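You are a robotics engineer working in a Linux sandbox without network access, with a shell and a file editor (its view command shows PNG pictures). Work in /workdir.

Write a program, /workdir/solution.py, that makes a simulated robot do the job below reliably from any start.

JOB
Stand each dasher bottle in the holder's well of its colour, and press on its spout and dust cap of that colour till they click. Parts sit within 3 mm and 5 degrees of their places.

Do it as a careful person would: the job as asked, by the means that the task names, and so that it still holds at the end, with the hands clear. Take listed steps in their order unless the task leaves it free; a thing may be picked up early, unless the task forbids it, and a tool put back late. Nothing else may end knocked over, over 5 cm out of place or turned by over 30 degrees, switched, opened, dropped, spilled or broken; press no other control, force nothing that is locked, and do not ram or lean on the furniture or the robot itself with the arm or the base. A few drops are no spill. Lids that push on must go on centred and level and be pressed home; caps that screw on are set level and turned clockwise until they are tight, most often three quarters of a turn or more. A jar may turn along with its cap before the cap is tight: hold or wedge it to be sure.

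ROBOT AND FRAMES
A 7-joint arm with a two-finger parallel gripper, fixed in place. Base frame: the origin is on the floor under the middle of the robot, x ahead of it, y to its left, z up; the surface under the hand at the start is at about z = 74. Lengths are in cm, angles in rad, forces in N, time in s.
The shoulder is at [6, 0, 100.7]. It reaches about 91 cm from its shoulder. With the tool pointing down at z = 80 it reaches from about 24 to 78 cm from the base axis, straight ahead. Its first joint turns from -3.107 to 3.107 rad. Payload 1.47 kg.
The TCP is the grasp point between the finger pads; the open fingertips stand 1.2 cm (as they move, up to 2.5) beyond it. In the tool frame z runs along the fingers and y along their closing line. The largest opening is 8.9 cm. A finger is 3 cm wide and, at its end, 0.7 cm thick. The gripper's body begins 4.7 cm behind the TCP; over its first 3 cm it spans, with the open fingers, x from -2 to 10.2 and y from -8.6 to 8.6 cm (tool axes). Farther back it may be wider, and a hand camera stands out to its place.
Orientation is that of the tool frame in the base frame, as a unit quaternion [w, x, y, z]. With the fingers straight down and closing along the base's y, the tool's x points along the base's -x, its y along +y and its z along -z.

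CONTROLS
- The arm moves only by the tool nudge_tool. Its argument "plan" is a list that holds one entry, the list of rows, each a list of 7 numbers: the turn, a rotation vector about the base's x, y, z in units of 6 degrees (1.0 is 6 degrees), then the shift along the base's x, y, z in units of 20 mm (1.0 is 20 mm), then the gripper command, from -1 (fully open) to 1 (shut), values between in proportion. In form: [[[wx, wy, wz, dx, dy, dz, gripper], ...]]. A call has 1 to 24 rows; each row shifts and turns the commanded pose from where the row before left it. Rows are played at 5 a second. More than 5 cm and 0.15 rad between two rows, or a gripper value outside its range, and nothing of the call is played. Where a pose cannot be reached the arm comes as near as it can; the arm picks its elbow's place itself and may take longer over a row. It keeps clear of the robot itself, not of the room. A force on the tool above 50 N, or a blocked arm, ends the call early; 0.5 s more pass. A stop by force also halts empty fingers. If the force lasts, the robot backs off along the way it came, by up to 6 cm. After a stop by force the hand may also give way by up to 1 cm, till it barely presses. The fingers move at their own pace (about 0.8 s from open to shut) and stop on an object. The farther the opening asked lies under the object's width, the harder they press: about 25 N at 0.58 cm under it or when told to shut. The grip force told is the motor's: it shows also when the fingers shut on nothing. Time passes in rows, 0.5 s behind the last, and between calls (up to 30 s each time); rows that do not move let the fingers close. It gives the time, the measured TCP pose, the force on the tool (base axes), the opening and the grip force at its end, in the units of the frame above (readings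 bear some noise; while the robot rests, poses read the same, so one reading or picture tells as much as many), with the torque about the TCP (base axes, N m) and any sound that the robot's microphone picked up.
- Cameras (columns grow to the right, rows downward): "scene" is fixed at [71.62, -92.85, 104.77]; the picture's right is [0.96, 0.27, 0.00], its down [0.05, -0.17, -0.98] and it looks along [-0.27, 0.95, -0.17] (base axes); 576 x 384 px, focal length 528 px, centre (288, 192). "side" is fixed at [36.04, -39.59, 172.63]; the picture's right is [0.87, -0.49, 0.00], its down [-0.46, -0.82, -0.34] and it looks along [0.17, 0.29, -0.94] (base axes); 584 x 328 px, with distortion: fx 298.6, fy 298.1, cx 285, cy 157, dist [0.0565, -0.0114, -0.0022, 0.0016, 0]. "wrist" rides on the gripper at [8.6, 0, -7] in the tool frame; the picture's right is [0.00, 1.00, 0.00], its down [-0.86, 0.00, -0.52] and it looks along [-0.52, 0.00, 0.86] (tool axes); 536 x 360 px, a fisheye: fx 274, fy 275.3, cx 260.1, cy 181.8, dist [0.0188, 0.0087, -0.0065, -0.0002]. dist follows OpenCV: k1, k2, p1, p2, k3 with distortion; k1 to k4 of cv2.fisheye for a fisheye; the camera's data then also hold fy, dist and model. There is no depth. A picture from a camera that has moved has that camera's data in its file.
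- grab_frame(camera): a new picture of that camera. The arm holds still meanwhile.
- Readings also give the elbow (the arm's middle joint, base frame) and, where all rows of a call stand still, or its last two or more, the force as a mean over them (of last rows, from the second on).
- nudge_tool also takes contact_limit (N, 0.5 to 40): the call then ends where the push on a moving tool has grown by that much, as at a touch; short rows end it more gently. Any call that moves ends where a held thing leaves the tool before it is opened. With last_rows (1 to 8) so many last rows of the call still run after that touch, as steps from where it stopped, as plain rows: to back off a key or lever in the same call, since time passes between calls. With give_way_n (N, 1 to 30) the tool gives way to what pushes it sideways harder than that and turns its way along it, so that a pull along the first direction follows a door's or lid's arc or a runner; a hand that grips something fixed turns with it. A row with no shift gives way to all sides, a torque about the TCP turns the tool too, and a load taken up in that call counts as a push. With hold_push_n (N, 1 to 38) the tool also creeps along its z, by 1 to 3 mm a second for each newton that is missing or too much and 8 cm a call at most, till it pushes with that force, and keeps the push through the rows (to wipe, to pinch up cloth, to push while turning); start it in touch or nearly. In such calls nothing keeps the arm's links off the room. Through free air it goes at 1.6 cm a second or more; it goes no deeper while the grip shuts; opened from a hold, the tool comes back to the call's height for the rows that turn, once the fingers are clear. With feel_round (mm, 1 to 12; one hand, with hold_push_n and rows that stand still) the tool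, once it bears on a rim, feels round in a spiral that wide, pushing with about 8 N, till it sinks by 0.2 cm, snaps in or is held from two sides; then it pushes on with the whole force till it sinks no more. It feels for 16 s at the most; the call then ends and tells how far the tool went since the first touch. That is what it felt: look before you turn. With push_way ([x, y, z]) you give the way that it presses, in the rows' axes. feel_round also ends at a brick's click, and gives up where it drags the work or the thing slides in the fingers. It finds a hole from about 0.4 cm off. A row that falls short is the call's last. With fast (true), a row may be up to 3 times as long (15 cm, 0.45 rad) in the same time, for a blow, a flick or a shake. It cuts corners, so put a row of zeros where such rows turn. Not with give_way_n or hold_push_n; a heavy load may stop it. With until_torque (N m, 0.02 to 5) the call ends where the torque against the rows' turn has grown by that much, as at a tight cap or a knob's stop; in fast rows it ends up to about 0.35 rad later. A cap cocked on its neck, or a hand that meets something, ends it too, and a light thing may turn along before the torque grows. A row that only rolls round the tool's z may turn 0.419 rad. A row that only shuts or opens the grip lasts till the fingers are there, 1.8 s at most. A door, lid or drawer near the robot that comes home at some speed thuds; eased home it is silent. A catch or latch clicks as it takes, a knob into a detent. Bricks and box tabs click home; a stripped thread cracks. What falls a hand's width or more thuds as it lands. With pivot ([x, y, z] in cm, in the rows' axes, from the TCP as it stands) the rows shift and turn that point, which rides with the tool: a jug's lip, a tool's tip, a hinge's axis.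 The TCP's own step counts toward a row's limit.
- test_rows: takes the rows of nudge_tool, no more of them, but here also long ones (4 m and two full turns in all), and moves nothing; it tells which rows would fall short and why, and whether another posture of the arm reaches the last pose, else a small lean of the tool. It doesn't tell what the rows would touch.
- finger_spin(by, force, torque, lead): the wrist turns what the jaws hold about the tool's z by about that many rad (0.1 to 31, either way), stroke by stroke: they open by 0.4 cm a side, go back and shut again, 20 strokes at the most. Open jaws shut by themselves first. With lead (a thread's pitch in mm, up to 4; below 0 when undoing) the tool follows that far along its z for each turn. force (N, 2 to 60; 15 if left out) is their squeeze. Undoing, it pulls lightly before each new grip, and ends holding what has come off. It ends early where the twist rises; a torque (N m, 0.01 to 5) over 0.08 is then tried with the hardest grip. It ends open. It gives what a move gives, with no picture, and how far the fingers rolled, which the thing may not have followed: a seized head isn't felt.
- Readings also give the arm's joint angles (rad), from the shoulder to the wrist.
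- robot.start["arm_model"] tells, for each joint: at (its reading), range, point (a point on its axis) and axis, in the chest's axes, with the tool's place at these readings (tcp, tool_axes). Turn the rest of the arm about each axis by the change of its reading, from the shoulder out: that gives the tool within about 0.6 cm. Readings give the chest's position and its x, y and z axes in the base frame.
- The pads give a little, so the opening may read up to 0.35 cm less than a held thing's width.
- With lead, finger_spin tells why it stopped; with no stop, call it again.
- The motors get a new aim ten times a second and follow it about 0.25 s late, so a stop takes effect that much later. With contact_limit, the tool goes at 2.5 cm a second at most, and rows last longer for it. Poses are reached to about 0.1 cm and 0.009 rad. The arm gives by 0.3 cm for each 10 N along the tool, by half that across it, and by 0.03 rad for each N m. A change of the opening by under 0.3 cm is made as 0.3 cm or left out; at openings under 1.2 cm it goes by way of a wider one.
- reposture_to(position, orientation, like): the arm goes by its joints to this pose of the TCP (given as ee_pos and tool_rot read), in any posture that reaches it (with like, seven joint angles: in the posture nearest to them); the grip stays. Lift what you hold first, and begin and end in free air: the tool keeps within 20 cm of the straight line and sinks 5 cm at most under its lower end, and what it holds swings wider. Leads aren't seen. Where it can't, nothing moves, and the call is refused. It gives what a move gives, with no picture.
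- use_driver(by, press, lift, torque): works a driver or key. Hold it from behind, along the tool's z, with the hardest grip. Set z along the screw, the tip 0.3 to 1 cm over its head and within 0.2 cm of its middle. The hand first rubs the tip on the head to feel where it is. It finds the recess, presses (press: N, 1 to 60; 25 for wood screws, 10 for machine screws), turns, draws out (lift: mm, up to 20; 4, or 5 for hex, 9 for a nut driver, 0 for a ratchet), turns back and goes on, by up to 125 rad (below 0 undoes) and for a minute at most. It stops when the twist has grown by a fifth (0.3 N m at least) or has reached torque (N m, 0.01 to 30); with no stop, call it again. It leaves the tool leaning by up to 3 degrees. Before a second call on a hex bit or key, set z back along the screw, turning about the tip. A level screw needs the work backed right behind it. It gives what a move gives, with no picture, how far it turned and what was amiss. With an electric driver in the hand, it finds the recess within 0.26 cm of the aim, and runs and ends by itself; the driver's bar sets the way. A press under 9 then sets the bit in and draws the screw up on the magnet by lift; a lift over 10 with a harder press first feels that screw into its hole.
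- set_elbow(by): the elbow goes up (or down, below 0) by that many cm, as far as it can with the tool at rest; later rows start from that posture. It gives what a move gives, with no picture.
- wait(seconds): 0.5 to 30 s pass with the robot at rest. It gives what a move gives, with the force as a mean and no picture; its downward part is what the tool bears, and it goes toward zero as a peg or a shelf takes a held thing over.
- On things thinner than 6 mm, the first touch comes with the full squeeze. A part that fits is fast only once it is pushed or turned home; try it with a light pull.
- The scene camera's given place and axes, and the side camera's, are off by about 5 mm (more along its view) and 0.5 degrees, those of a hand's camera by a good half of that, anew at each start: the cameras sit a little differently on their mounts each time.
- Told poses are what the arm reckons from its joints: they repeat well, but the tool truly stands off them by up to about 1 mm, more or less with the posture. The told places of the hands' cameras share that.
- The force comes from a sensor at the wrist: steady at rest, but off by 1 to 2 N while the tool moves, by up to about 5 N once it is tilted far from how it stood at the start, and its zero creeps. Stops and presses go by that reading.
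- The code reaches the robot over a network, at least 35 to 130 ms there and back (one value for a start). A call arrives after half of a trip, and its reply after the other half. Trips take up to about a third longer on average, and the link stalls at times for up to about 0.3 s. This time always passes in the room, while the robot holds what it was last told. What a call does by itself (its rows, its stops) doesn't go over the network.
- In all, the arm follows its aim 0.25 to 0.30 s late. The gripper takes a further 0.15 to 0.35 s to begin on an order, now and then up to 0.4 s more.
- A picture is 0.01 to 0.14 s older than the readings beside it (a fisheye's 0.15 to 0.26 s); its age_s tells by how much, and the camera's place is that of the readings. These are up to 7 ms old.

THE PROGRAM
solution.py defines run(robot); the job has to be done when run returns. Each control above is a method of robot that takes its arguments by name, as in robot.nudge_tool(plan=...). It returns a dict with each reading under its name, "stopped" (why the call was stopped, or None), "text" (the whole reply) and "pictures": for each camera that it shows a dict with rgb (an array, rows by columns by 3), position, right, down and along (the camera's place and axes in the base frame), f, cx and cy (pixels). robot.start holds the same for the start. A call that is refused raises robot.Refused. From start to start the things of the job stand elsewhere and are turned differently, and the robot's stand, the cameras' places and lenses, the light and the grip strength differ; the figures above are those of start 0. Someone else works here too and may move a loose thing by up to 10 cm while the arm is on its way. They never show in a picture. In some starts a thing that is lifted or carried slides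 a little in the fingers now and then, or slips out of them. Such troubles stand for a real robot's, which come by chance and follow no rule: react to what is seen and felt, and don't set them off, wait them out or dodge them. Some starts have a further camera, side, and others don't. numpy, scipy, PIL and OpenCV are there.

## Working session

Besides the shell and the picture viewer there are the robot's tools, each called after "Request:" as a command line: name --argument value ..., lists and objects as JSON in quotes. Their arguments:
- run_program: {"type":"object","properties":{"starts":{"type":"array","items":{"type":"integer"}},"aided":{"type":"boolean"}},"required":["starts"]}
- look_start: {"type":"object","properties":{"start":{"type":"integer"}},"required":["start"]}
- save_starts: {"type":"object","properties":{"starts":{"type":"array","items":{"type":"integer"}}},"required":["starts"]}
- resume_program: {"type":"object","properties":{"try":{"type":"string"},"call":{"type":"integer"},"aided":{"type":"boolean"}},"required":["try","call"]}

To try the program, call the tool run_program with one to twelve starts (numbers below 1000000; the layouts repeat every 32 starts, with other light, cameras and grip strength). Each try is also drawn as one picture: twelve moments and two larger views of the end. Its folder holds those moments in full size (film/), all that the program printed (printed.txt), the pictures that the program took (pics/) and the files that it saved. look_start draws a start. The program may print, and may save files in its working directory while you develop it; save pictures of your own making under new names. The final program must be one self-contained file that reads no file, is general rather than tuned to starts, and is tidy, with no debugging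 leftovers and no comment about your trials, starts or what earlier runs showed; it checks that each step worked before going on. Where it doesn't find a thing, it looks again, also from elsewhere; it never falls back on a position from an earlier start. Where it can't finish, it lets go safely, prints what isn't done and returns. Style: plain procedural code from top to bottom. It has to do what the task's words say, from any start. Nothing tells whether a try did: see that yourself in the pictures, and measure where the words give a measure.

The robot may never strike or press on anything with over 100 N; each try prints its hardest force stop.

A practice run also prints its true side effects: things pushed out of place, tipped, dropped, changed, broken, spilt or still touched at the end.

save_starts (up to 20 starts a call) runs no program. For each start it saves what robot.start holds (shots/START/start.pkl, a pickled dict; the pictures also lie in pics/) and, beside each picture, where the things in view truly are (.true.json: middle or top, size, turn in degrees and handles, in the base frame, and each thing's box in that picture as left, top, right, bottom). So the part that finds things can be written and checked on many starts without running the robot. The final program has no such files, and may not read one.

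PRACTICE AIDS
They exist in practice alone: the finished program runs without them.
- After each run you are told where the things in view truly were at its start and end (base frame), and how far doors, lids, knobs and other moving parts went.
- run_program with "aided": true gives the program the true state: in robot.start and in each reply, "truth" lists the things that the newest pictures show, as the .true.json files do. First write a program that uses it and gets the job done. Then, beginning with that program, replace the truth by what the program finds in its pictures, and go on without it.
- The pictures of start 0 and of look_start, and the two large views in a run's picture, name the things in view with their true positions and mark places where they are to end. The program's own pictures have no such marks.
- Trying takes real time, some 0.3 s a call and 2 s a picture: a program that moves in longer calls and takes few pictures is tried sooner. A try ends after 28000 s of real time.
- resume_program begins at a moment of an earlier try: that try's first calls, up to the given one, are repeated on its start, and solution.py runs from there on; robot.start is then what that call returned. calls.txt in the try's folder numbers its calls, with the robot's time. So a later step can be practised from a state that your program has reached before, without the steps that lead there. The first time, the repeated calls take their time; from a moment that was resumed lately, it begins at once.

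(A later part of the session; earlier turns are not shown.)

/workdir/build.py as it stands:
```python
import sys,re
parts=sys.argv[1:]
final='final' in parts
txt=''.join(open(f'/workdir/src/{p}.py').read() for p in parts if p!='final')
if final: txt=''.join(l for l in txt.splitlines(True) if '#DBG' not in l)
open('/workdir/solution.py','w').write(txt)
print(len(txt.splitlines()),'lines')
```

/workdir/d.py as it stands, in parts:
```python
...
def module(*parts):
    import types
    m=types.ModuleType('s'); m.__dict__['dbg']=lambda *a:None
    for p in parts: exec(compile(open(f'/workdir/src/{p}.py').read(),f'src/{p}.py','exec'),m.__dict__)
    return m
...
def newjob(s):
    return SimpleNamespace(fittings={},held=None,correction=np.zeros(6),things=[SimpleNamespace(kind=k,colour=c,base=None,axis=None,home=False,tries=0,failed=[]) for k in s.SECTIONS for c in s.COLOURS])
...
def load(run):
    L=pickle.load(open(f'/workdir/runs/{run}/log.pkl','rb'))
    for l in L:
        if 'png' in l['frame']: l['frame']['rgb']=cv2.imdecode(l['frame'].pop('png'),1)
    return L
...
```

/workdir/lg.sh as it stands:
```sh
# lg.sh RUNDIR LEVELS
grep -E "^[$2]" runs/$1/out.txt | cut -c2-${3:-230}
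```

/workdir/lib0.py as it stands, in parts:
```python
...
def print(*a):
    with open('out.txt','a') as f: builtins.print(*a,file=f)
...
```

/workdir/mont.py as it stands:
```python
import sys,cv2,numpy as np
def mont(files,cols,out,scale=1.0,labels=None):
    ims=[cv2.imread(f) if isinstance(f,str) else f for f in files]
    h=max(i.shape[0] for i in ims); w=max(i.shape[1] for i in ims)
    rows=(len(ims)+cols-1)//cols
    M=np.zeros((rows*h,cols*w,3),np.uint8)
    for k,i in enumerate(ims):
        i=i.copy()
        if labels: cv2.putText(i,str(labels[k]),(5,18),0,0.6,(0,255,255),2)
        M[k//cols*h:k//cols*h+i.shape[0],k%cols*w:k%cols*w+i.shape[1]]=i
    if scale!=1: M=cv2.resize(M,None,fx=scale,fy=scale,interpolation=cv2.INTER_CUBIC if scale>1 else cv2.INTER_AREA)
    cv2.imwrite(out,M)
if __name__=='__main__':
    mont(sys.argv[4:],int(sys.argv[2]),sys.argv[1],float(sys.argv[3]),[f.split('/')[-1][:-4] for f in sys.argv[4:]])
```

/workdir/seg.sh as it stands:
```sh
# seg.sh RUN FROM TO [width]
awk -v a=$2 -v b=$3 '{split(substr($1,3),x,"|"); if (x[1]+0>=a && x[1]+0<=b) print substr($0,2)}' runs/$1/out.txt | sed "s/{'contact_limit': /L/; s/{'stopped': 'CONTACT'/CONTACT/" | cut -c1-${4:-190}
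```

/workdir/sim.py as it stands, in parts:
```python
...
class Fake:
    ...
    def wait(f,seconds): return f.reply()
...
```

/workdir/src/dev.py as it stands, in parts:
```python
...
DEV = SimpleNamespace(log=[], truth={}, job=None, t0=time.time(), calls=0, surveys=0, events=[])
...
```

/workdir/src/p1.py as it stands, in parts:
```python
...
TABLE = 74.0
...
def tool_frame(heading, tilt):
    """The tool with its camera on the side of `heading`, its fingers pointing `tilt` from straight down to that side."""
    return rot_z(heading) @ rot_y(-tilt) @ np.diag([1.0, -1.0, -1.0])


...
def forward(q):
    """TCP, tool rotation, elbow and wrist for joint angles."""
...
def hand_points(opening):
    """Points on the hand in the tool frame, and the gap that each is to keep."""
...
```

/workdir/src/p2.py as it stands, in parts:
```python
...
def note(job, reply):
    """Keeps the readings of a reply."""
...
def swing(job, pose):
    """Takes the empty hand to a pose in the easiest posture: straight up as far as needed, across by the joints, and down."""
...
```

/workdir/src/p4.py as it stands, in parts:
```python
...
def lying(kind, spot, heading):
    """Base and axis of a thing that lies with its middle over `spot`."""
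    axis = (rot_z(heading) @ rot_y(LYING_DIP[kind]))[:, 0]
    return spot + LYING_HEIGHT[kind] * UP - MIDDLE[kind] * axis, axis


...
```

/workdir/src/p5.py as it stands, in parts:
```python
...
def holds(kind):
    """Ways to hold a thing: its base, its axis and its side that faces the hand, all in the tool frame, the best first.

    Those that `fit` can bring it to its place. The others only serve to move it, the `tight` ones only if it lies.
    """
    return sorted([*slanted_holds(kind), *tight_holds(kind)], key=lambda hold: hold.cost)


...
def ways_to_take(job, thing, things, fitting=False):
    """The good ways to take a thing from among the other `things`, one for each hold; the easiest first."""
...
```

Request:
run_program --starts '[2,5,6,7,9,13,16,19]' --aided true

```text
start 2: the program ran to its end; ended at 723 s after 378 calls; force stops 0; side effects: none; picture: runs/014_start2/film.png
truly, at the start (base frame, cm): red dasher bottle middle [47.4, 21.9, 79.2], turned 166.0 degrees; yellow dasher bottle middle [70.0, 1.1, 79.2], turned -146.0 degrees; green dasher bottle middle [78.1, 7.0, 79.2], turned 54.0 degrees; blue dasher bottle middle [62.0, 10.6, 79.2], turned -140.0 degrees; purple dasher bottle middle [59.7, 22.4, 79.2], turned -110.0 degrees; red spout middle [52.1, 26.7, 75.3], turned -140.0 degrees; red dust cap middle [40.9, -4.4, 74.8], turned 155.0 degrees; yellow spout middle [45.4, -10.7, 75.3], turned -152.0 degrees; yellow dust cap middle [32.9, 11.7, 74.8], turned 50.0 degrees; green spout middle [73.1, 11.5, 75.3], turned -13.0 degrees; green dust cap middle [74.2, -8.5, 74.8], turned -123.0 degrees; blue spout middle [31.4, 0.5, 75.3], turned -156.0 degrees; blue dust cap middle [56.5, 16.5, 74.8], turned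 146.0 degrees; purple spout middle [57.1, -20.7, 75.3], turned 166.0 degrees; purple dust cap middle [26.7, 5.9, 74.8], turned 58.0 degrees; spout block middle [46.8, -0.6, 75.3], turned -45.0 degrees
truly, at the end (base frame, cm): red dasher bottle middle [43.7, 15.5, 80.2], turned 166.0 degrees; yellow dasher bottle middle [48.6, 10.8, 80.2], turned -146.0 degrees; green dasher bottle middle [53.5, 6.0, 80.2], turned 54.0 degrees; blue dasher bottle middle [58.2, 1.3, 80.2], turned -155.0 degrees; purple dasher bottle middle [63.0, -3.6, 80.2], turned -138.0 degrees; red spout middle [43.7, 15.5, 86.9], turned 54.0 degrees; red dust cap middle [43.7, 15.5, 88.6], turned 68.0 degrees; yellow spout middle [48.6, 10.8, 86.9], turned 69.0 degrees; yellow dust cap middle [48.6, 10.8, 88.6], turned 78.0 degrees; green spout middle [53.5, 6.0, 86.9], turned 70.0 degrees; green dust cap middle [53.5, 6.0, 88.6], turned 58.0 degrees; blue spout middle [58.2, 1.3, 86.9], turned 83.0 degrees; blue dust cap middle [58.2, 1.3, 88.6], turned 91.0 degrees; purple spout middle [63.0, -3.6, 86.9], turned 173.0 degrees; purple dust cap middle [63.0, -3.6, 88.6], turned -161.0 degrees; spout block middle [46.8, -0.6, 75.3], turned -45.0 degrees
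All bottles stand in their wells with spouts and dust caps on.

start 5: the program ran to its end; ended at 828 s after 442 calls; force stops 0; side effects: none; picture: runs/014_start5/film.png
truly, at the start (base frame, cm): red dasher bottle middle [31.6, 48.3, 79.2], turned -129.0 degrees; yellow dasher bottle middle [48.3, 53.9, 79.2], turned 74.0 degrees; green dasher bottle middle [34.1, 56.6, 79.2], turned -161.0 degrees; blue dasher bottle middle [44.9, 44.0, 79.2], turned 97.0 degrees; purple dasher bottle middle [65.9, 45.4, 79.2], turned -60.0 degrees; red spout middle [71.9, 37.0, 75.3], turned -55.0 degrees; red dust cap middle [72.0, 50.1, 74.8], turned -91.0 degrees; yellow spout middle [65.1, 18.1, 75.3], turned -160.0 degrees; yellow dust cap middle [30.3, 27.5, 74.8], turned -57.0 degrees; green spout middle [55.7, 48.8, 75.3], turned -63.0 degrees; green dust cap middle [31.4, 19.8, 74.8], turned 92.0 degrees; blue spout middle [44.8, 21.2, 75.3], turned -106.0 degrees; blue dust cap middle [70.4, 28.7, 74.8], turned 35.0 degrees; purple spout middle [53.8, 17.4, 75.3], turned -70.0 degrees; purple dust cap middle [38.6, 46.0, 74.8], turned -130.0 degrees; spout block middle [48.5, 27.7, 75.3], turned 0.0 degrees
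truly, at the end (base frame, cm): red dasher bottle middle [34.9, 37.0, 80.2], turned -145.0 degrees; yellow dasher bottle middle [41.7, 37.1, 80.2], turned 60.0 degrees; green dasher bottle middle [48.5, 37.0, 80.2], turned 168.0 degrees; blue dasher bottle middle [55.3, 37.1, 80.2], turned 85.0 degrees; purple dasher bottle middle [62.0, 37.0, 80.2], turned -61.0 degrees; red spout middle [34.9, 37.0, 86.9], turned 150.0 degrees; red dust cap middle [72.0, 50.1, 74.8], turned -91.0 degrees; yellow spout middle [41.7, 37.1, 86.9], turned -20.0 degrees; yellow dust cap middle [41.7, 37.1, 88.6], turned 103.0 degrees; green spout middle [48.5, 37.0, 86.9], turned -84.0 degrees; green dust cap middle [48.5, 37.0, 88.6], turned -41.0 degrees; blue spout middle [55.3, 37.1, 86.9], turned -82.0 degrees; blue dust cap middle [55.3, 37.1, 88.6], turned -38.0 degrees; purple spout middle [62.0, 37.0, 86.9], turned -140.0 degrees; purple dust cap middle [62.0, 37.0, 88.6], turned -98.0 degrees; spout block middle [48.5, 27.7, 75.3], turned 0.0 degrees
Not done: red dust cap

start 6: the program ran to its end; ended at 719 s after 385 calls; force stops 0; side effects: none; picture: runs/014_start6/film.png
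truly, at the start (base frame, cm): red dasher bottle middle [70.1, -6.7, 79.2], turned -86.0 degrees; yellow dasher bottle middle [60.9, 27.9, 79.2], turned -42.0 degrees; green dasher bottle middle [60.1, -13.7, 79.2], turned 154.0 degrees; blue dasher bottle middle [45.1, 24.5, 79.2], turned 94.0 degrees; purple dasher bottle middle [71.4, 19.6, 79.2], turned -107.0 degrees; red spout middle [71.0, 7.8, 75.3], turned -149.0 degrees; red dust cap middle [62.9, 2.6, 74.8], turned -124.0 degrees; yellow spout middle [38.2, 23.3, 75.3], turned 139.0 degrees; yellow dust cap middle [36.8, 8.9, 74.8], turned 57.0 degrees; green spout middle [31.9, 19.9, 75.3], turned -156.0 degrees; green dust cap middle [36.3, -14.5, 74.8], turned -20.0 degrees; blue spout middle [61.5, 20.2, 75.3], turned 91.0 degrees; blue dust cap middle [63.7, 9.2, 74.8], turned 159.0 degrees; purple spout middle [32.2, -0.2, 75.3], turned 126.0 degrees; purple dust cap middle [35.2, -9.7, 74.8], turned 81.0 degrees; spout block middle [42.7, 6.5, 75.3], turned -90.0 degrees
truly, at the end (base frame, cm): red dasher bottle middle [51.9, 20.0, 80.2], turned -55.0 degrees; yellow dasher bottle middle [51.9, 13.2, 80.2], turned -59.0 degrees; green dasher bottle middle [51.9, 6.4, 80.2], turned 168.0 degrees; blue dasher bottle middle [51.9, -0.3, 80.2], turned 65.0 degrees; purple dasher bottle middle [52.1, -7.1, 80.2], turned -137.0 degrees; red spout middle [51.9, 20.0, 86.9], turned 98.0 degrees; red dust cap middle [51.9, 20.0, 88.6], turned 97.0 degrees; yellow spout middle [51.9, 13.2, 86.9], turned -175.0 degrees; yellow dust cap middle [51.9, 13.2, 88.6], turned -41.0 degrees; green spout middle [51.9, 6.4, 86.9], turned -35.0 degrees; green dust cap middle [51.9, 6.4, 88.6], turned -51.0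 degrees; blue spout middle [51.9, -0.3, 86.9], turned 7.0 degrees; blue dust cap middle [51.9, -0.3, 88.6], turned 7.0 degrees; purple spout middle [52.1, -7.1, 86.9], turned -83.0 degrees; purple dust cap middle [52.1, -7.1, 88.6], turned -58.0 degrees; spout block middle [42.7, 6.5, 75.3], turned -90.0 degrees
All bottles stand in their wells with spouts and dust caps on.

start 7: the program ran to its end; ended at 836 s after 445 calls; force stops 0; side effects: none; picture: runs/014_start7/film.png
truly, at the start (base frame, cm): red dasher bottle middle [62.2, 31.8, 79.2], turned -115.0 degrees; yellow dasher bottle middle [49.1, 46.1, 79.2], turned -101.0 degrees; green dasher bottle middle [37.6, 47.0, 79.2], turned 6.0 degrees; blue dasher bottle middle [38.2, 53.7, 79.2], turned -86.0 degrees; purple dasher bottle middle [70.0, 48.8, 79.2], turned -154.0 degrees; red spout middle [59.0, 44.4, 75.3], turned 145.0 degrees; red dust cap middle [31.6, 18.5, 74.8], turned -6.0 degrees; yellow spout middle [63.5, 24.4, 75.3], turned -122.0 degrees; yellow dust cap middle [24.8, 30.3, 74.8], turned -128.0 degrees; green spout middle [27.1, 49.9, 75.3], turned 159.0 degrees; green dust cap middle [25.2, 24.1, 74.8], turned -39.0 degrees; blue spout middle [53.4, 19.3, 75.3], turned -110.0 degrees; blue dust cap middle [29.0, 30.4, 74.8], turned 78.0 degrees; purple spout middle [41.2, 18.0, 75.3], turned -29.0 degrees; purple dust cap middle [69.6, 35.6, 74.8], turned -154.0 degrees; spout block middle [43.5, 27.7, 75.3], turned 0.0 degrees
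truly, at the end (base frame, cm): red dasher bottle middle [29.8, 37.1, 80.2], turned -85.0 degrees; yellow dasher bottle middle [36.7, 36.9, 80.2], turned -101.0 degrees; green dasher bottle middle [43.5, 37.0, 80.2], turned -8.0 degrees; blue dasher bottle middle [50.4, 37.0, 80.2], turned -101.0 degrees; purple dasher bottle middle [57.1, 37.0, 80.2], turned -154.0 degrees; red spout middle [29.8, 37.1, 86.9], turned -97.0 degrees; red dust cap middle [29.8, 37.1, 88.6], turned 128.0 degrees; yellow spout middle [36.7, 36.9, 86.9], turned 114.0 degrees; yellow dust cap middle [36.7, 36.9, 88.6], turned 128.0 degrees; green spout middle [43.5, 37.0, 86.9], turned 96.0 degrees; green dust cap middle [43.5, 37.0, 88.6], turned 105.0 degrees; blue spout middle [50.4, 37.0, 86.9], turned -128.0 degrees; blue dust cap middle [50.4, 37.0, 88.6], turned 144.0 degrees; purple spout middle [57.1, 37.0, 86.9], turned -66.0 degrees; purple dust cap middle [57.1, 37.0, 88.6], turned -56.0 degrees; spout block middle [43.5, 27.7, 75.3], turned 0.0 degrees
All bottles stand in their wells with spouts and dust caps on.

start 9: the program ran to its end; ended at 691 s after 358 calls; force stops 0; side effects: none; picture: runs/014_start9/film.png
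truly, at the start (base frame, cm): red dasher bottle middle [69.0, -14.4, 79.2], turned 110.0 degrees; yellow dasher bottle middle [47.2, 26.6, 79.2], turned -122.0 degrees; green dasher bottle middle [58.9, -17.5, 79.2], turned -68.0 degrees; blue dasher bottle middle [25.8, 4.0, 79.2], turned -12.0 degrees; purple dasher bottle middle [73.0, -4.4, 79.2], turned 177.0 degrees; red spout middle [57.5, 6.9, 75.3], turned -92.0 degrees; red dust cap middle [36.5, -12.2, 74.8], turned -97.0 degrees; yellow spout middle [50.3, -25.3, 75.3], turned -150.0 degrees; yellow dust cap middle [54.5, 22.1, 74.8], turned -150.0 degrees; green spout middle [45.4, 19.4, 75.3], turned 48.0 degrees; green dust cap middle [55.8, -22.5, 74.8], turned 147.0 degrees; blue spout middle [60.6, 18.2, 75.3], turned 110.0 degrees; blue dust cap middle [70.4, 9.2, 74.8], turned -103.0 degrees; purple spout middle [65.9, 2.0, 75.3], turned 127.0 degrees; purple dust cap middle [51.4, 15.9, 74.8], turned -29.0 degrees; spout block middle [43.3, -4.1, 75.3], turned -45.0 degrees
truly, at the end (base frame, cm): red dasher bottle middle [40.3, 12.0, 80.2], turned 139.0 degrees; yellow dasher bottle middle [45.0, 7.2, 80.2], turned -137.0 degrees; green dasher bottle middle [49.8, 2.5, 80.2], turned -53.0 degrees; blue dasher bottle middle [54.7, -2.4, 80.2], turned -27.0 degrees; purple dasher bottle middle [59.5, -7.2, 80.2], turned 176.0 degrees; red spout middle [40.3, 12.0, 86.9], turned 3.0 degrees; red dust cap middle [40.3, 12.0, 88.6], turned 43.0 degrees; yellow spout middle [45.0, 7.2, 86.9], turned 22.0 degrees; yellow dust cap middle [45.0, 7.2, 88.6], turned 76.0 degrees; green spout middle [49.8, 2.5, 86.9], turned 51.0 degrees; green dust cap middle [49.8, 2.5, 88.6], turned 62.0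 degrees; blue spout middle [54.7, -2.4, 86.9], turned 32.0 degrees; blue dust cap middle [54.7, -2.4, 88.6], turned 56.0 degrees; purple spout middle [59.5, -7.2, 86.9], turned -79.0 degrees; purple dust cap middle [59.5, -7.2, 88.6], turned 46.0 degrees; spout block middle [43.3, -4.1, 75.3], turned -45.0 degrees
All bottles stand in their wells with spouts and dust caps on.

start 13: the program ran to its end; ended at 819 s after 441 calls; force stops 0; side effects: none; picture: runs/014_start13/film.png
truly, at the start (base frame, cm): red dasher bottle middle [72.1, 11.1, 79.2], turned -92.0 degrees; yellow dasher bottle middle [40.4, 13.4, 79.2], turned -136.0 degrees; green dasher bottle middle [83.1, -2.5, 79.2], turned -83.0 degrees; blue dasher bottle middle [62.9, 13.5, 79.2], turned -163.0 degrees; purple dasher bottle middle [70.5, 0.2, 79.2], turned -43.0 degrees; red spout middle [57.1, -24.0, 75.3], turned -155.0 degrees; red dust cap middle [36.0, -3.3, 74.8], turned 17.0 degrees; yellow spout middle [67.9, -21.9, 75.3], turned -80.0 degrees; yellow dust cap middle [40.1, -8.3, 74.8], turned -53.0 degrees; green spout middle [49.5, -15.1, 75.3], turned 144.0 degrees; green dust cap middle [72.5, -7.9, 74.8], turned -125.0 degrees; blue spout middle [64.7, 24.5, 75.3], turned 35.0 degrees; blue dust cap middle [60.1, -16.9, 74.8], turned -76.0 degrees; purple spout middle [79.6, 7.2, 75.3], turned 13.0 degrees; purple dust cap middle [34.2, 5.3, 74.8], turned 159.0 degrees; spout block middle [50.3, -4.1, 75.3], turned -45.0 degrees
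truly, at the end (base frame, cm): red dasher bottle middle [47.3, 12.2, 80.2], turned -92.0 degrees; yellow dasher bottle middle [52.1, 7.4, 80.2], turned -151.0 degrees; green dasher bottle middle [57.0, 2.5, 80.2], turned -84.0 degrees; blue dasher bottle middle [61.6, -2.3, 80.2], turned 178.0 degrees; purple dasher bottle middle [66.6, -7.0, 80.2], turned -43.0 degrees; red spout middle [47.3, 12.2, 86.9], turned 53.0 degrees; red dust cap middle [47.3, 12.2, 88.6], turned 83.0 degrees; yellow spout middle [52.1, 7.4, 86.9], turned 32.0 degrees; yellow dust cap middle [52.1, 7.4, 88.6], turned 70.0 degrees; green spout middle [57.0, 2.5, 86.9], turned 67.0 degrees; green dust cap middle [57.0, 2.5, 88.6], turned 53.0 degrees; blue spout middle [61.6, -2.3, 86.9], turned -32.0 degrees; blue dust cap middle [61.6, -2.3, 88.6], turned 83.0 degrees; purple spout middle [66.6, -7.0, 86.9], turned -99.0 degrees; purple dust cap middle [66.6, -7.0, 88.6], turned -112.0 degrees; spout block middle [50.3, -4.1, 75.3], turned -45.0 degrees
All bottles stand in their wells with spouts and dust caps on.

start 16: the program ran to its end; ended at 790 s after 416 calls; force stops 0; side effects: none; picture: runs/014_start16/film.png
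truly, at the start (base frame, cm): red dasher bottle middle [62.2, -27.5, 79.2], turned -39.0 degrees; yellow dasher bottle middle [34.1, 5.0, 79.2], turned -70.0 degrees; green dasher bottle middle [56.0, 18.3, 79.2], turned 110.0 degrees; blue dasher bottle middle [71.4, 2.6, 79.2], turned -97.0 degrees; purple dasher bottle middle [79.9, -17.6, 79.2], turned 146.0 degrees; red spout middle [38.3, 12.5, 75.3], turned 129.0 degrees; red dust cap middle [48.1, -19.5, 74.8], turned 23.0 degrees; yellow spout middle [69.7, -21.5, 75.3], turned 97.0 degrees; yellow dust cap middle [57.6, -19.0, 74.8], turned -96.0 degrees; green spout middle [57.3, 5.0, 75.3], turned -179.0 degrees; green dust cap middle [55.3, -24.1, 74.8], turned 146.0 degrees; blue spout middle [79.5, -3.0, 75.3], turned 2.0 degrees; blue dust cap middle [45.4, -15.6, 74.8], turned 23.0 degrees; purple spout middle [63.5, 11.0, 75.3], turned -167.0 degrees; purple dust cap middle [35.2, -7.6, 74.8], turned -85.0 degrees; spout block middle [46.8, -7.6, 75.3], turned -45.0 degrees
truly, at the end (base frame, cm): red dasher bottle middle [43.7, 8.7, 80.2], turned 5.0 degrees; yellow dasher bottle middle [48.7, 3.8, 80.2], turned -70.0 degrees; green dasher bottle middle [53.3, -1.0, 80.2], turned 82.0 degrees; blue dasher bottle middle [58.2, -5.7, 80.2], turned -98.0 degrees; purple dasher bottle middle [63.1, -10.7, 80.2], turned 130.0 degrees; red spout middle [43.7, 8.7, 86.9], turned -26.0 degrees; red dust cap middle [43.7, 8.7, 88.6], turned 66.0 degrees; yellow spout middle [48.7, 3.8, 86.9], turned -23.0 degrees; yellow dust cap middle [48.7, 3.8, 88.6], turned 49.0 degrees; green spout middle [53.3, -1.0, 86.9], turned -81.0 degrees; green dust cap middle [53.3, -1.0, 88.6], turned 64.0 degrees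; blue spout middle [58.2, -5.7, 86.9], turned 72.0 degrees; blue dust cap middle [58.2, -5.7, 88.6], turned -91.0 degrees; purple spout middle [63.1, -10.7, 86.9], turned 175.0 degrees; purple dust cap middle [63.1, -10.7, 88.6], turned 70.0 degrees; spout block middle [46.8, -7.6, 75.3], turned -45.0 degrees
All bottles stand in their wells with spouts and dust caps on.

start 19: the program ran to its end; ended at 760 s after 402 calls; force stops 0; side effects: none; picture: runs/014_start19/film.png
truly, at the start (base frame, cm): red dasher bottle middle [53.1, 56.0, 79.2], turned 94.0 degrees; yellow dasher bottle middle [27.9, 54.5, 79.2], turned 179.0 degrees; green dasher bottle middle [38.5, 55.3, 79.2], turned -125.0 degrees; blue dasher bottle middle [42.0, 20.1, 79.2], turned 169.0 degrees; purple dasher bottle middle [63.6, 54.5, 79.2], turned -146.0 degrees; red spout middle [51.4, 42.4, 75.3], turned 118.0 degrees; red dust cap middle [32.7, 19.0, 74.8], turned 3.0 degrees; yellow spout middle [68.4, 39.3, 75.3], turned -40.0 degrees; yellow dust cap middle [26.4, 22.5, 74.8], turned 10.0 degrees; green spout middle [21.5, 36.0, 75.3], turned -148.0 degrees; green dust cap middle [42.3, 49.2, 74.8], turned -17.0 degrees; blue spout middle [31.7, 45.7, 75.3], turned 67.0 degrees; blue dust cap middle [59.2, 18.4, 74.8], turned 160.0 degrees; purple spout middle [48.5, 20.8, 75.3], turned -170.0 degrees; purple dust cap middle [26.2, 27.8, 74.8], turned 178.0 degrees; spout block middle [43.5, 27.7, 75.3], turned 0.0 degrees
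truly, at the end (base frame, cm): red dasher bottle middle [29.9, 36.9, 80.2], turned 111.0 degrees; yellow dasher bottle middle [36.8, 37.0, 80.2], turned 151.0 degrees; green dasher bottle middle [43.6, 37.1, 80.2], turned -140.0 degrees; blue dasher bottle middle [50.4, 37.0, 80.2], turned -176.0 degrees; purple dasher bottle middle [57.0, 36.9, 80.2], turned -148.0 degrees; red spout middle [29.9, 36.9, 86.9], turned 99.0 degrees; red dust cap middle [29.9, 36.9, 88.6], turned 152.0 degrees; yellow spout middle [36.8, 37.0, 86.9], turned 114.0 degrees; yellow dust cap middle [36.8, 37.0, 88.6], turned 113.0 degrees; green spout middle [43.6, 37.1, 86.9], turned -55.0 degrees; green dust cap middle [43.6, 37.1, 88.6], turned 137.0 degrees; blue spout middle [50.4, 37.0, 86.9], turned -84.0 degrees; blue dust cap middle [50.4, 37.0, 88.6], turned -64.0 degrees; purple spout middle [57.0, 36.9, 86.9], turned -141.0 degrees; purple dust cap middle [57.0, 36.9, 88.6], turned -67.0 degrees; spout block middle [43.5, 27.7, 75.3], turned 0.0 degrees
All bottles stand in their wells with spouts and dust caps on.
```

```bash
cd /workdir; for i in 2 5 6 7 9 13 16 19; do echo == $i; sh lg.sh 014_start$i 0 170 | grep -v -E "PLAN .*slant -?(0|15|30|50|60|75) .*cost=[0-2]\.[0-9]$|SURVEY|FINAL" | sed 's/SHIFT to.*/SHIFT/' | grep -v "slant.*SHIFT"; done; awk '!/\[\] \[\] \[/' /tmp/syn.txt | cut -c1-150
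```

```text
== 2
[149|289] IN HAND red spout offset(tool) [0.4  0.03 0.31] dtilt 1 z 91.99 nudge_tool
[191|366] IN HAND blue spout offset(tool) [-0.18 -0.01  0.21] dtilt 2 z 92.61 nudge_tool
[269|517] IN HAND purple dust cap offset(tool) [ 0.14  0.03 -0.23] dtilt 0 z 81.1 nudge_tool
[303|586] PLAN blue dust cap slant -60 w=1.6 open=2.5 cost=4.1
[378|722] END real 937 surveys 1 pics 47 tries [1, 1, 1, 1, 1, 1, 1, 2, 1, 1, 2, 1, 1, 1, 1] left []
== 5
[112|216] IN HAND yellow dasher bottle offset(tool) [-0.24  0.06  0.25] dtilt 0 z 93.7 nudge_tool
[147|282] IN HAND purple spout offset(tool) [-0.28  0.03  0.06] dtilt 1 z 92.37 nudge_tool
[204|392] FIT FAILED
[250|478] IN HAND yellow spout offset(tool) [-0.26 -0.1   0.14] dtilt 1 z 91.67 nudge_tool
[271|518] IN HAND green spout offset(tool) [ 0.26  0.08 -0.03] dtilt 2 z 91.51 nudge_tool
[292|552] IN HAND blue spout offset(tool) [0.12 0.14 0.2 ] dtilt 13 z 81.13 nudge_tool
[298|564] IN HAND blue spout offset(tool) [0.33 0.04 0.03] dtilt 4 z 87.29 nudge_tool
[299|568] TRUTH MOVED blue spout [55.3, 37.7, 86.9] -> [55.3, 36.9, 86.9] tilt 0
[316|592] IN HAND yellow dust cap offset(tool) [ 0.21  0.12 -0.14] dtilt -1 z 81.12 nudge_tool
[383|727] IN HAND blue dust cap offset(tool) [0.26 0.05 0.01] dtilt 1 z 89.79 nudge_tool
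[401|755] IN HAND purple dust cap offset(tool) [ 0.2   0.15 -0.08] dtilt 0 z 81.48 nudge_tool
[420|789] IN HAND purple dust cap offset(tool) [0.24 0.09 0.03] dtilt 2 z 95.3 nudge_tool
[442|828] END real 1074 surveys 1 pics 50 tries [1, 1, 1, 1, 1, 2, 2, 1, 1, 1, 0, 1, 1, 2, 2] left ['red dust cap']
== 6
[183|350] PLAN yellow spout slant 75 w=2.6 open=4.4 cost=3.5
[198|386] route [55.95 18.29 95.2 ] NO ROUTE
[198|386] route [55.95 18.29 95.2 ] NO ROUTE
[198|386] route [55.95 18.29 95.2 ] NO ROUTE
[213|408] IN HAND blue spout offset(tool) [-0.53  0.04  0.09] dtilt 2 z 82.16 nudge_tool
[261|501] REFUSED [-0.55  0.59 -0.    1.46  0.68  1.9  -2.44] -> [-0.46 -0.77  0.01  2.59  0.01  1.08 -0.01]
[276|525] IN HAND green dust cap offset(tool) [ 0.22 -0.03  0.18] dtilt 1 z 95.47 nudge_tool
[311|593] PLAN yellow dust cap slant 60 w=1.6 open=2.5 cost=4.3
[385|719] END real 936 surveys 1 pics 48 tries [1, 1, 1, 1, 1, 1, 1, 1, 2, 1, 1, 1, 1, 2, 1] left []
== 7
[33|59] PLAN blue dust cap site 3.0 turn 0 lean 0 across 1.05 w=1.55 open=2.5 cost=4.7 SHIFT
[41|71] TAKE FAILED
[63|111] PLAN blue dust cap site 0.6 turn 180 lean 0 across -1.05 w=1.8 open=2.7 cost=5.7 SHIFT
[125|237] IN HAND yellow dasher bottle offset(tool) [ 0.27 -0.01 -0.07] dtilt 0 z 89.13 nudge_tool
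[144|277] IN HAND red dasher bottle offset(tool) [ 0.28 -0.03  0.02] dtilt 1 z 96.09 nudge_tool
[253|491] PLAN red spout site 2.3 turn 90 lean -30 across 0 w=1.4 open=2.3 cost=3.2 SHIFT
[263|508] IN HAND red spout offset(tool) [ 4.82 -1.4   2.56] dtilt 1 z 82.8 nudge_tool
[263|508]    . nudge  [43.92, 47.04, 82.8] F [0.0, 0.3, -0.6] w 0.0 21.7 {'stopped': 'stopped in row 11: the held thing left the tool; the commanded pose is now the meas
[264|511] TRUTH MOVED red spout [42.5, 47.7, 75.3] -> [41.0, 47.8, 75.3] tilt 91
[445|836] END real 1023 surveys 3 pics 62 tries [1, 1, 1, 1, 1, 2, 1, 1, 1, 1, 1, 2, 1, 3, 1] left []
== 9
[212|413] IN HAND red spout offset(tool) [ 0.26 -0.06 -0.14] dtilt 1 z 81.56 nudge_tool
[324|633] PLAN yellow dust cap slant 75 w=1.7 open=3.5 cost=3.0
[358|691] END real 973 surveys 1 pics 45 tries [1, 1, 1, 1, 1, 2, 1, 1, 1, 1, 1, 1, 1, 1, 1] left []
== 13
[33|60] PLAN green dust cap site 1.8 turn 90 lean 0 across -0.55 w=3.6 open=5.4 cost=1.3 SHIFT
[212|400] IN HAND blue spout offset(tool) [-0.01 -0.46  6.95] dtilt -3 z 81.84 nudge_tool
[212|400]    . nudge  [68.65, 11.11, 81.84] F [-0.2, 0.4, 0.6] w 0.0 22.3 {'stopped': 'stopped in row 14: the held thing left the tool; the commanded pose is now the mea
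[242|451] IN HAND blue spout offset(tool) [ 0.18  0.01 -0.27] dtilt -19 z 81.17 nudge_tool
[243|452] IN HAND blue spout offset(tool) [ 0.18  0.04 -0.36] dtilt 19 z 92.25 nudge_tool
[252|475] IN HAND blue spout offset(tool) [-0.09  0.   -0.13] dtilt 1 z 87.31 nudge_tool
[259|489] PLAN purple spout site 3.05 turn 90 lean 15 across 0 w=6.1 open=7.9 cost=1.4 SHIFT
[423|794] REFUSED [-0.78  0.97  0.6   1.02  0.49  1.64 -1.95] -> [-0.39 -0.89  0.1   2.59  0.53  1.14 -1.31]
[441|819] END real 1063 surveys 2 pics 56 tries [1, 1, 1, 1, 1, 1, 1, 1, 2, 2, 1, 1, 2, 1, 2] left []
== 16
[138|268] PLAN red spout site 3.05 turn 90 lean -30 across 0 w=6.1 open=7.9 cost=2.4 SHIFT
[259|496] PLAN blue spout site 3.05 turn 90 lean 15 across 0 w=6.1 open=7.9 cost=1.4 SHIFT
[272|520] TRUTH MOVED blue spout [60.5, 9.9, 75.3] -> [59.9, 9.5, 75.3] tilt 91
[416|790] END real 1027 surveys 1 pics 51 tries [1, 1, 1, 1, 1, 2, 2, 2, 2, 1, 1, 1, 1, 1, 1] left []
== 19
[88|171] IN HAND red dasher bottle offset(tool) [-0.26 -0.04 -0.08] dtilt 0 z 89.18 nudge_tool
[105|206] IN HAND purple dasher bottle offset(tool) [-0.23  0.05 -0.23] dtilt 1 z 89.09 nudge_tool
[161|315] PLAN red spout site 2.3 turn 270 lean -15 across -1.05 w=1.4 open=3.2 cost=2.8 SHIFT
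[204|395] PLAN yellow spout site 2.3 turn 0 lean 15 across -0.55 w=2.6 open=4.4 cost=1.2 SHIFT
[253|482] IN HAND blue spout offset(tool) [ 0.23 -0.03 -0.13] dtilt 1 z 81.09 nudge_tool
[272|515] IN HAND blue spout offset(tool) [-0.21  0.    0.21] dtilt 1 z 81.08 nudge_tool
[402|760] END real 966 surveys 1 pics 49 tries [1, 1, 1, 1, 1, 2, 2, 1, 2, 1, 1, 1, 1, 1, 1] left []
 1 23 ['purple dust cap'] ['HIT -0.1', 'route [25.42 26.45 97.32] NO R', 'route [23.09 24.35 87.1 ] NO R', 'TAKE FAILED', 'SURVEY', 'route [25.42 26.4
 2 21 [] ['route [48.34 -1.11 94.64] NO R', 'route [48.34  1.17 94.64] NO R', 'FIT FAILED'] [] [90. 97.] 22
 5 17 ['red dust cap'] ['HIT -0.1'] ['ys:site 2.3 turn 270 lean 30 across -0.55|2.7'] [93. 99.] 66
10 20 [] ['route [41.69 -1.56 96.17] NO R', 'route [45.4  -1.73 97.32] NO R', 'route [43.09 -2.76 87.11] NO R', 'TAKE FAILED', 'SURVEY'] [] [92. 95.] 
13 20 [] ['route [54.38 -4.39 95.2 ] NO R', 'route [54.38 -4.39 95.2 ] NO R', 'route [54.38 -4.39 95.2 ] NO R', 'route [51.09 -4.09 94.47] NO R', 'rou
21 17 ['red dust cap'] ['HIT -0.1', 'HIT -0.1', 'HIT -0.1'] [] [93. 97.] 25
26 18 [] ['route [48.37 10.21 91.14] NO R', 'FIT FAILED'] [] [92. 99.] 20
30 18 ['green spout', 'green dust cap'] [] ['yd:site 0.6 turn 0 lean 42 across -1.05|5.3'] [91. 96.] 40
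34 26 [] ['route [13.66 31.88 96.19] NO R', 'route [14.52 35.47 97.36] NO R', 'route [13.33 33.14 86.99] NO R', 'TAKE FAILED', 'SURVEY', 'route [13.66
39 17 [] ['route [54.9  14.66 91.64] NO R'] [] [92. 99.] 19
43 18 [] ['route [32.72 25.52 95.2 ] NO R', 'route [32.72 25.52 95.2 ] NO R', 'route [32.72 25.52 95.2 ] NO R', 'route [22.08 44.15 91.14] NO R'] [] [
```

```bash
cd /workdir && pkill -f syn.py; cat > a9.py <<'E'
from d import *
s=module('p1','p2','p3','p4','p5','p6')
job=newjob(s)
for kind in ('dust cap','spout'):
    t=[t for t in job.things if t.kind==kind][0]
    print(kind,len(s.holds(kind)))
    for r in (78,81,83,84,85,86,87):
        out=''
        for h in range(0,181,10):
            t.base,t.axis=s.lying(kind,np.array([6+r,0,74.]),np.radians(h))
            w=s.ways_to_take(job,t,[])
            out+=f'{w[0].cost:4.1f}' if w else '   -'
        print(r,out,flush=True)
E
python3 a9.py; sh seg.sh 014_start7 33 42
```

```text
dust cap 122
78  0.3 0.3 0.3 0.3 0.4 0.4 1.6 1.5 1.5 1.5 1.5 1.5 0.9 0.1 0.1 0.1 0.1 0.0 0.0
81  0.3 0.3 0.4 0.4 0.6 2.0 1.7 1.7 1.6 1.5 1.5 1.5 1.7 1.0 0.5 0.1 0.0 0.0 0.0
83  0.3 0.3 0.3 0.8 1.9 2.3 2.0 1.7 1.6 1.6 1.6 1.6 1.7 2.0 0.9 0.5 0.1 0.0 0.0
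84  0.3 0.4 0.7 1.9 2.2 2.8 2.1 1.9 1.6 1.6 1.6 1.6 1.9 2.2 1.4 0.6 0.5 0.2 0.1
85  0.7 0.8 1.3 1.9 2.7   - 2.4 2.0 1.9 1.7 1.7 1.9 2.1 2.6   - 1.0 0.5 0.4 0.3
86  1.6 1.8 1.9 2.2   -   - 2.8 2.2 1.9 1.7 1.7 2.0 2.4   -   - 2.4 0.8 0.5 0.4
87  1.6 1.7 2.1 2.7   -   -   - 2.6 2.2 1.9 1.9 2.3 2.9   -   -   - 2.2 0.9 0.8
spout 200
78  0.3 0.3 0.3 0.4 0.4 0.5 1.0 1.5 1.5 1.5 1.5 1.5 1.0 0.4 0.1 0.1 0.0 0.0 0.0
81  0.3 0.3 0.3 0.4 0.4 1.2 2.0 1.5 1.5 1.5 1.5 1.5 1.7 1.2 0.5 0.2 0.0 0.0 0.0
83  0.3 0.3 0.4 0.4 1.0 2.6 2.2 1.9 1.9 1.8 1.9 1.9 1.9 2.3 1.0 0.4 0.5 0.3 0.2
84  0.3 0.3 0.4 0.7 2.1 3.1 2.3 2.1 1.9 1.8 1.8 1.9 2.3 2.6   - 0.7 0.4 0.4 0.3
85  0.3 0.3 0.6 1.2 2.7   - 2.7 2.3 2.1 1.9 2.0 2.2 2.4 3.0   - 1.2 0.6 0.4 0.3
86  0.5 0.6 1.0 2.2   -   - 3.2 2.5 2.1 1.9 2.1 2.4 2.7   -   -   - 1.1 0.7 0.6
87  1.1 1.3 2.1   -   -   -   - 3.0 2.5 2.2 2.3 2.7 3.4   -   -   -   - 1.3 1.1
[33|59] PIC 9
[33|59] inspect blue dust cap match 0.76 shown 1.0 at [28.93 30.3  74.82] tilt 94 ERR [-0.07 -0.1   0.02] truetilt 94
[33|59]    gone? green bottle 0.0 0.0
[33|59]    gone? green spout 1.0 0.89
[33|59]    gone? purple spout 1.0 0.93
[33|59]    gone? red dust cap 1.0 1.0
[33|59]    gone? yellow dust cap 1.0 1.0
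[33|59]    gone? green dust cap 1.0 1.0
[33|59]    gone? blue dust cap 1.0 1.0
[33|59] PLAN blue dust cap site 3.0 turn 0 lean 0 across 1.05 w=1.55 open=2.5 cost=4.7 SHIFT to [48.99 54.   74.95] cost 0.7
[34|59]    . nudge  [27.82, 29.01, 96.18] F [-0.1, -0.1, -0.2] w 2.4 0.1 
[34|61] travel [29.   30.58 86.8 ] rise 0 drop 3 [ 0.93 -0.54 -0.    2.62  0.    0.82  0.  ] [ 0.9  -0.15  0.04  2.4  -0.03  0.96 -0.39]
[35|61]    . repos  [28.98, 30.61, 89.81] F [0.0, 0.2, -0.3] w 2.4 0.0 
[36|63]    . nudge  [28.98, 30.59, 86.86] F [0.1, 0.0, -0.3] w 2.4 0.0 
[37|64]    . nudge L5} [29.0, 30.58, 82.76] F [-0.1, 0.2, -0.2] w 2.4 0.0 
[39|67] PIC 10
[39|67] hover blue dust cap match 0.71 shown 0.63 at [28.92 30.3  74.82] tilt 94 ERR [-0.08 -0.1   0.02] truetilt 94
[40|67]    . nudge L5} [29.04, 30.62, 78.3] F [0.0, 0.0, 0.8] w 2.4 0.0 CONTACT}
[41|70]    . nudge  [28.95, 30.58, 82.32] F [0.1, 0.0, -0.5] w 2.4 0.2 
[41|71] TAKE FAILED
[41|71] travel [ 31.44  21.82 103.74] rise 9 drop 3 [ 0.89  0.    0.05  2.48 -0.04  0.72 -0.36] [ 0.34 -0.83  0.1   2.57  0.54  1.1  -1.3 ]
[42|71]    . nudge  [28.93, 30.57, 91.35] F [-0.2, -0.2, 0.1] w 2.4 0.1 
```

```bash
cd /workdir && cat > src/x3.py <<'E'


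def run(robot):
    job = SimpleNamespace(robot=robot, things=[], fittings={}, held=None, clicked=False, grip=-1.0, correction=np.zeros(6), floor=TABLE + 16, table=None)
    DEV.job = job
    note(job, robot.start); job.aim = job.pose
    out = []
    for pos, head, tilt in (((80, -10, 96), -0.13, 0.73), ((70, -15, 96), 0.9, 0.6), ((62, -15, 96), -1.4, 0.9), ((55, -20, 96), 0, 0.5)):
        if swing(job, (np.array(pos, float), tool_frame(head, tilt))):
            note(job, robot.wait(seconds=0.6))
            out.append((job.reading["joint angles"], job.pose, robot.grab_frame(camera="scene")["pictures"]["scene"]))
    pickle.dump(out, open('arm.pkl', 'wb'))
E
python3 build.py p1 p2 p3 dev x3
```

```text
685 lines
```

Request:
run_program --starts '[0]' --aided true

```text
start 0: the program ran to its end; ended at 23 s after 15 calls; force stops 0; side effects: none; picture: runs/015_start0/film.png
truly, at the start (base frame, cm): red dasher bottle middle [57.0, 20.8, 79.2], turned 177.0 degrees; yellow dasher bottle middle [35.8, 5.4, 79.2], turned 53.0 degrees; green dasher bottle middle [54.1, 10.1, 79.2], turned -30.0 degrees; blue dasher bottle middle [62.9, 15.6, 79.2], turned -136.0 degrees; purple dasher bottle middle [69.9, -1.0, 79.2], turned -55.0 degrees; red spout middle [54.5, -22.1, 75.3], turned -137.0 degrees; red dust cap middle [51.5, -26.7, 74.8], turned 88.0 degrees; yellow spout middle [81.7, -5.7, 75.3], turned -121.0 degrees; yellow dust cap middle [31.5, -1.1, 74.8], turned 70.0 degrees; green spout middle [67.6, -21.0, 75.3], turned -148.0 degrees; green dust cap middle [34.4, -7.7, 74.8], turned 170.0 degrees; blue spout middle [78.3, -8.8, 75.3], turned -8.0 degrees; blue dust cap middle [46.8, -22.3, 74.8], turned -58.0 degrees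; purple spout middle [43.7, -15.1, 75.3], turned 154.0 degrees; purple dust cap middle [35.9, -13.7, 74.8], turned -78.0 degrees; spout block middle [46.8, -7.6, 75.3], turned -45.0 degrees
truly, at the end (base frame, cm): red dasher bottle middle [57.0, 20.8, 79.2], turned 177.0 degrees; yellow dasher bottle middle [35.8, 5.4, 79.2], turned 53.0 degrees; green dasher bottle middle [54.1, 10.1, 79.2], turned -30.0 degrees; blue dasher bottle middle [62.9, 15.6, 79.2], turned -136.0 degrees; purple dasher bottle middle [69.9, -1.0, 79.2], turned -55.0 degrees; red spout middle [54.5, -22.1, 75.3], turned -137.0 degrees; red dust cap middle [51.5, -26.7, 74.8], turned 88.0 degrees; yellow spout middle [81.7, -5.7, 75.3], turned -121.0 degrees; yellow dust cap middle [31.5, -1.1, 74.8], turned 70.0 degrees; green spout middle [67.6, -21.0, 75.3], turned -148.0 degrees; green dust cap middle [34.4, -7.7, 74.8], turned 170.0 degrees; blue spout middle [78.3, -8.8, 75.3], turned -8.0 degrees; blue dust cap middle [46.8, -22.3, 74.8], turned -58.0 degrees; purple spout middle [43.7, -15.1, 75.3], turned 154.0 degrees; purple dust cap middle [35.9, -13.7, 74.8], turned -78.0 degrees; spout block middle [46.8, -7.6, 75.3], turned -45.0 degrees
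```

```bash
cd /workdir && cat > a10.py <<'E'
from d import *
s=module('p1')
ims=[]
for q,pose,f in pickle.load(open('runs/015_start0/arm.pkl','rb')):
    q=np.array(q); A=np.stack([f['right'],f['down'],f['along']],1); z=3
    pr=lambda P:(lambda d:(d[...,:2]/d[...,2:]*f['f']+[f['cx'],f['cy']]+0.5)*z)((P-f['position'])@A)
    im=cv2.resize(np.uint8(255*(f['rgb'][:,:,::-1]/255)**0.6),None,fx=z,fy=z,interpolation=cv2.INTER_CUBIC)
    tcp,rot,el,wr=s.forward(q)
    for p in list(np.linspace(el,wr,7))+[tcp-25*rot[:,2]]:
        d=(p-f['position'])@A[:,2]; cv2.circle(im,tuple(np.int32(pr(p))),int(5*f['f']/d*z),(0,255,0),1)
    for p in pr(pose[0]+s.hand_points(8.88)[0]@pose[1].T): cv2.circle(im,tuple(np.int32(p)),1,(0,0,255),-1)
    c=np.int32(pr(wr)); print(q,c)
    im=cv2.copyMakeBorder(im,400,400,400,400,0); ims.append(im[c[1]+400-280:c[1]+400+280,c[0]+400-420:c[0]+400+380])
cv2.imwrite('v/arm.png',np.vstack([np.hstack(ims[:2]),np.hstack(ims[2:4])]))
E
python3 a10.py
```

```text
[-0.13  0.56 -0.    1.62  0.02  0.23 -0.02] [1057  211]
[-0.46  0.53  0.08  1.46  0.63  1.06 -1.59] [951  33]
[ 0.1   0.3  -0.09  1.88 -1.03  1.08  1.99] [981 141]
[-0.31 -0.05 -0.12  2.29  0.43  0.48 -0.76] [653  92]
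```

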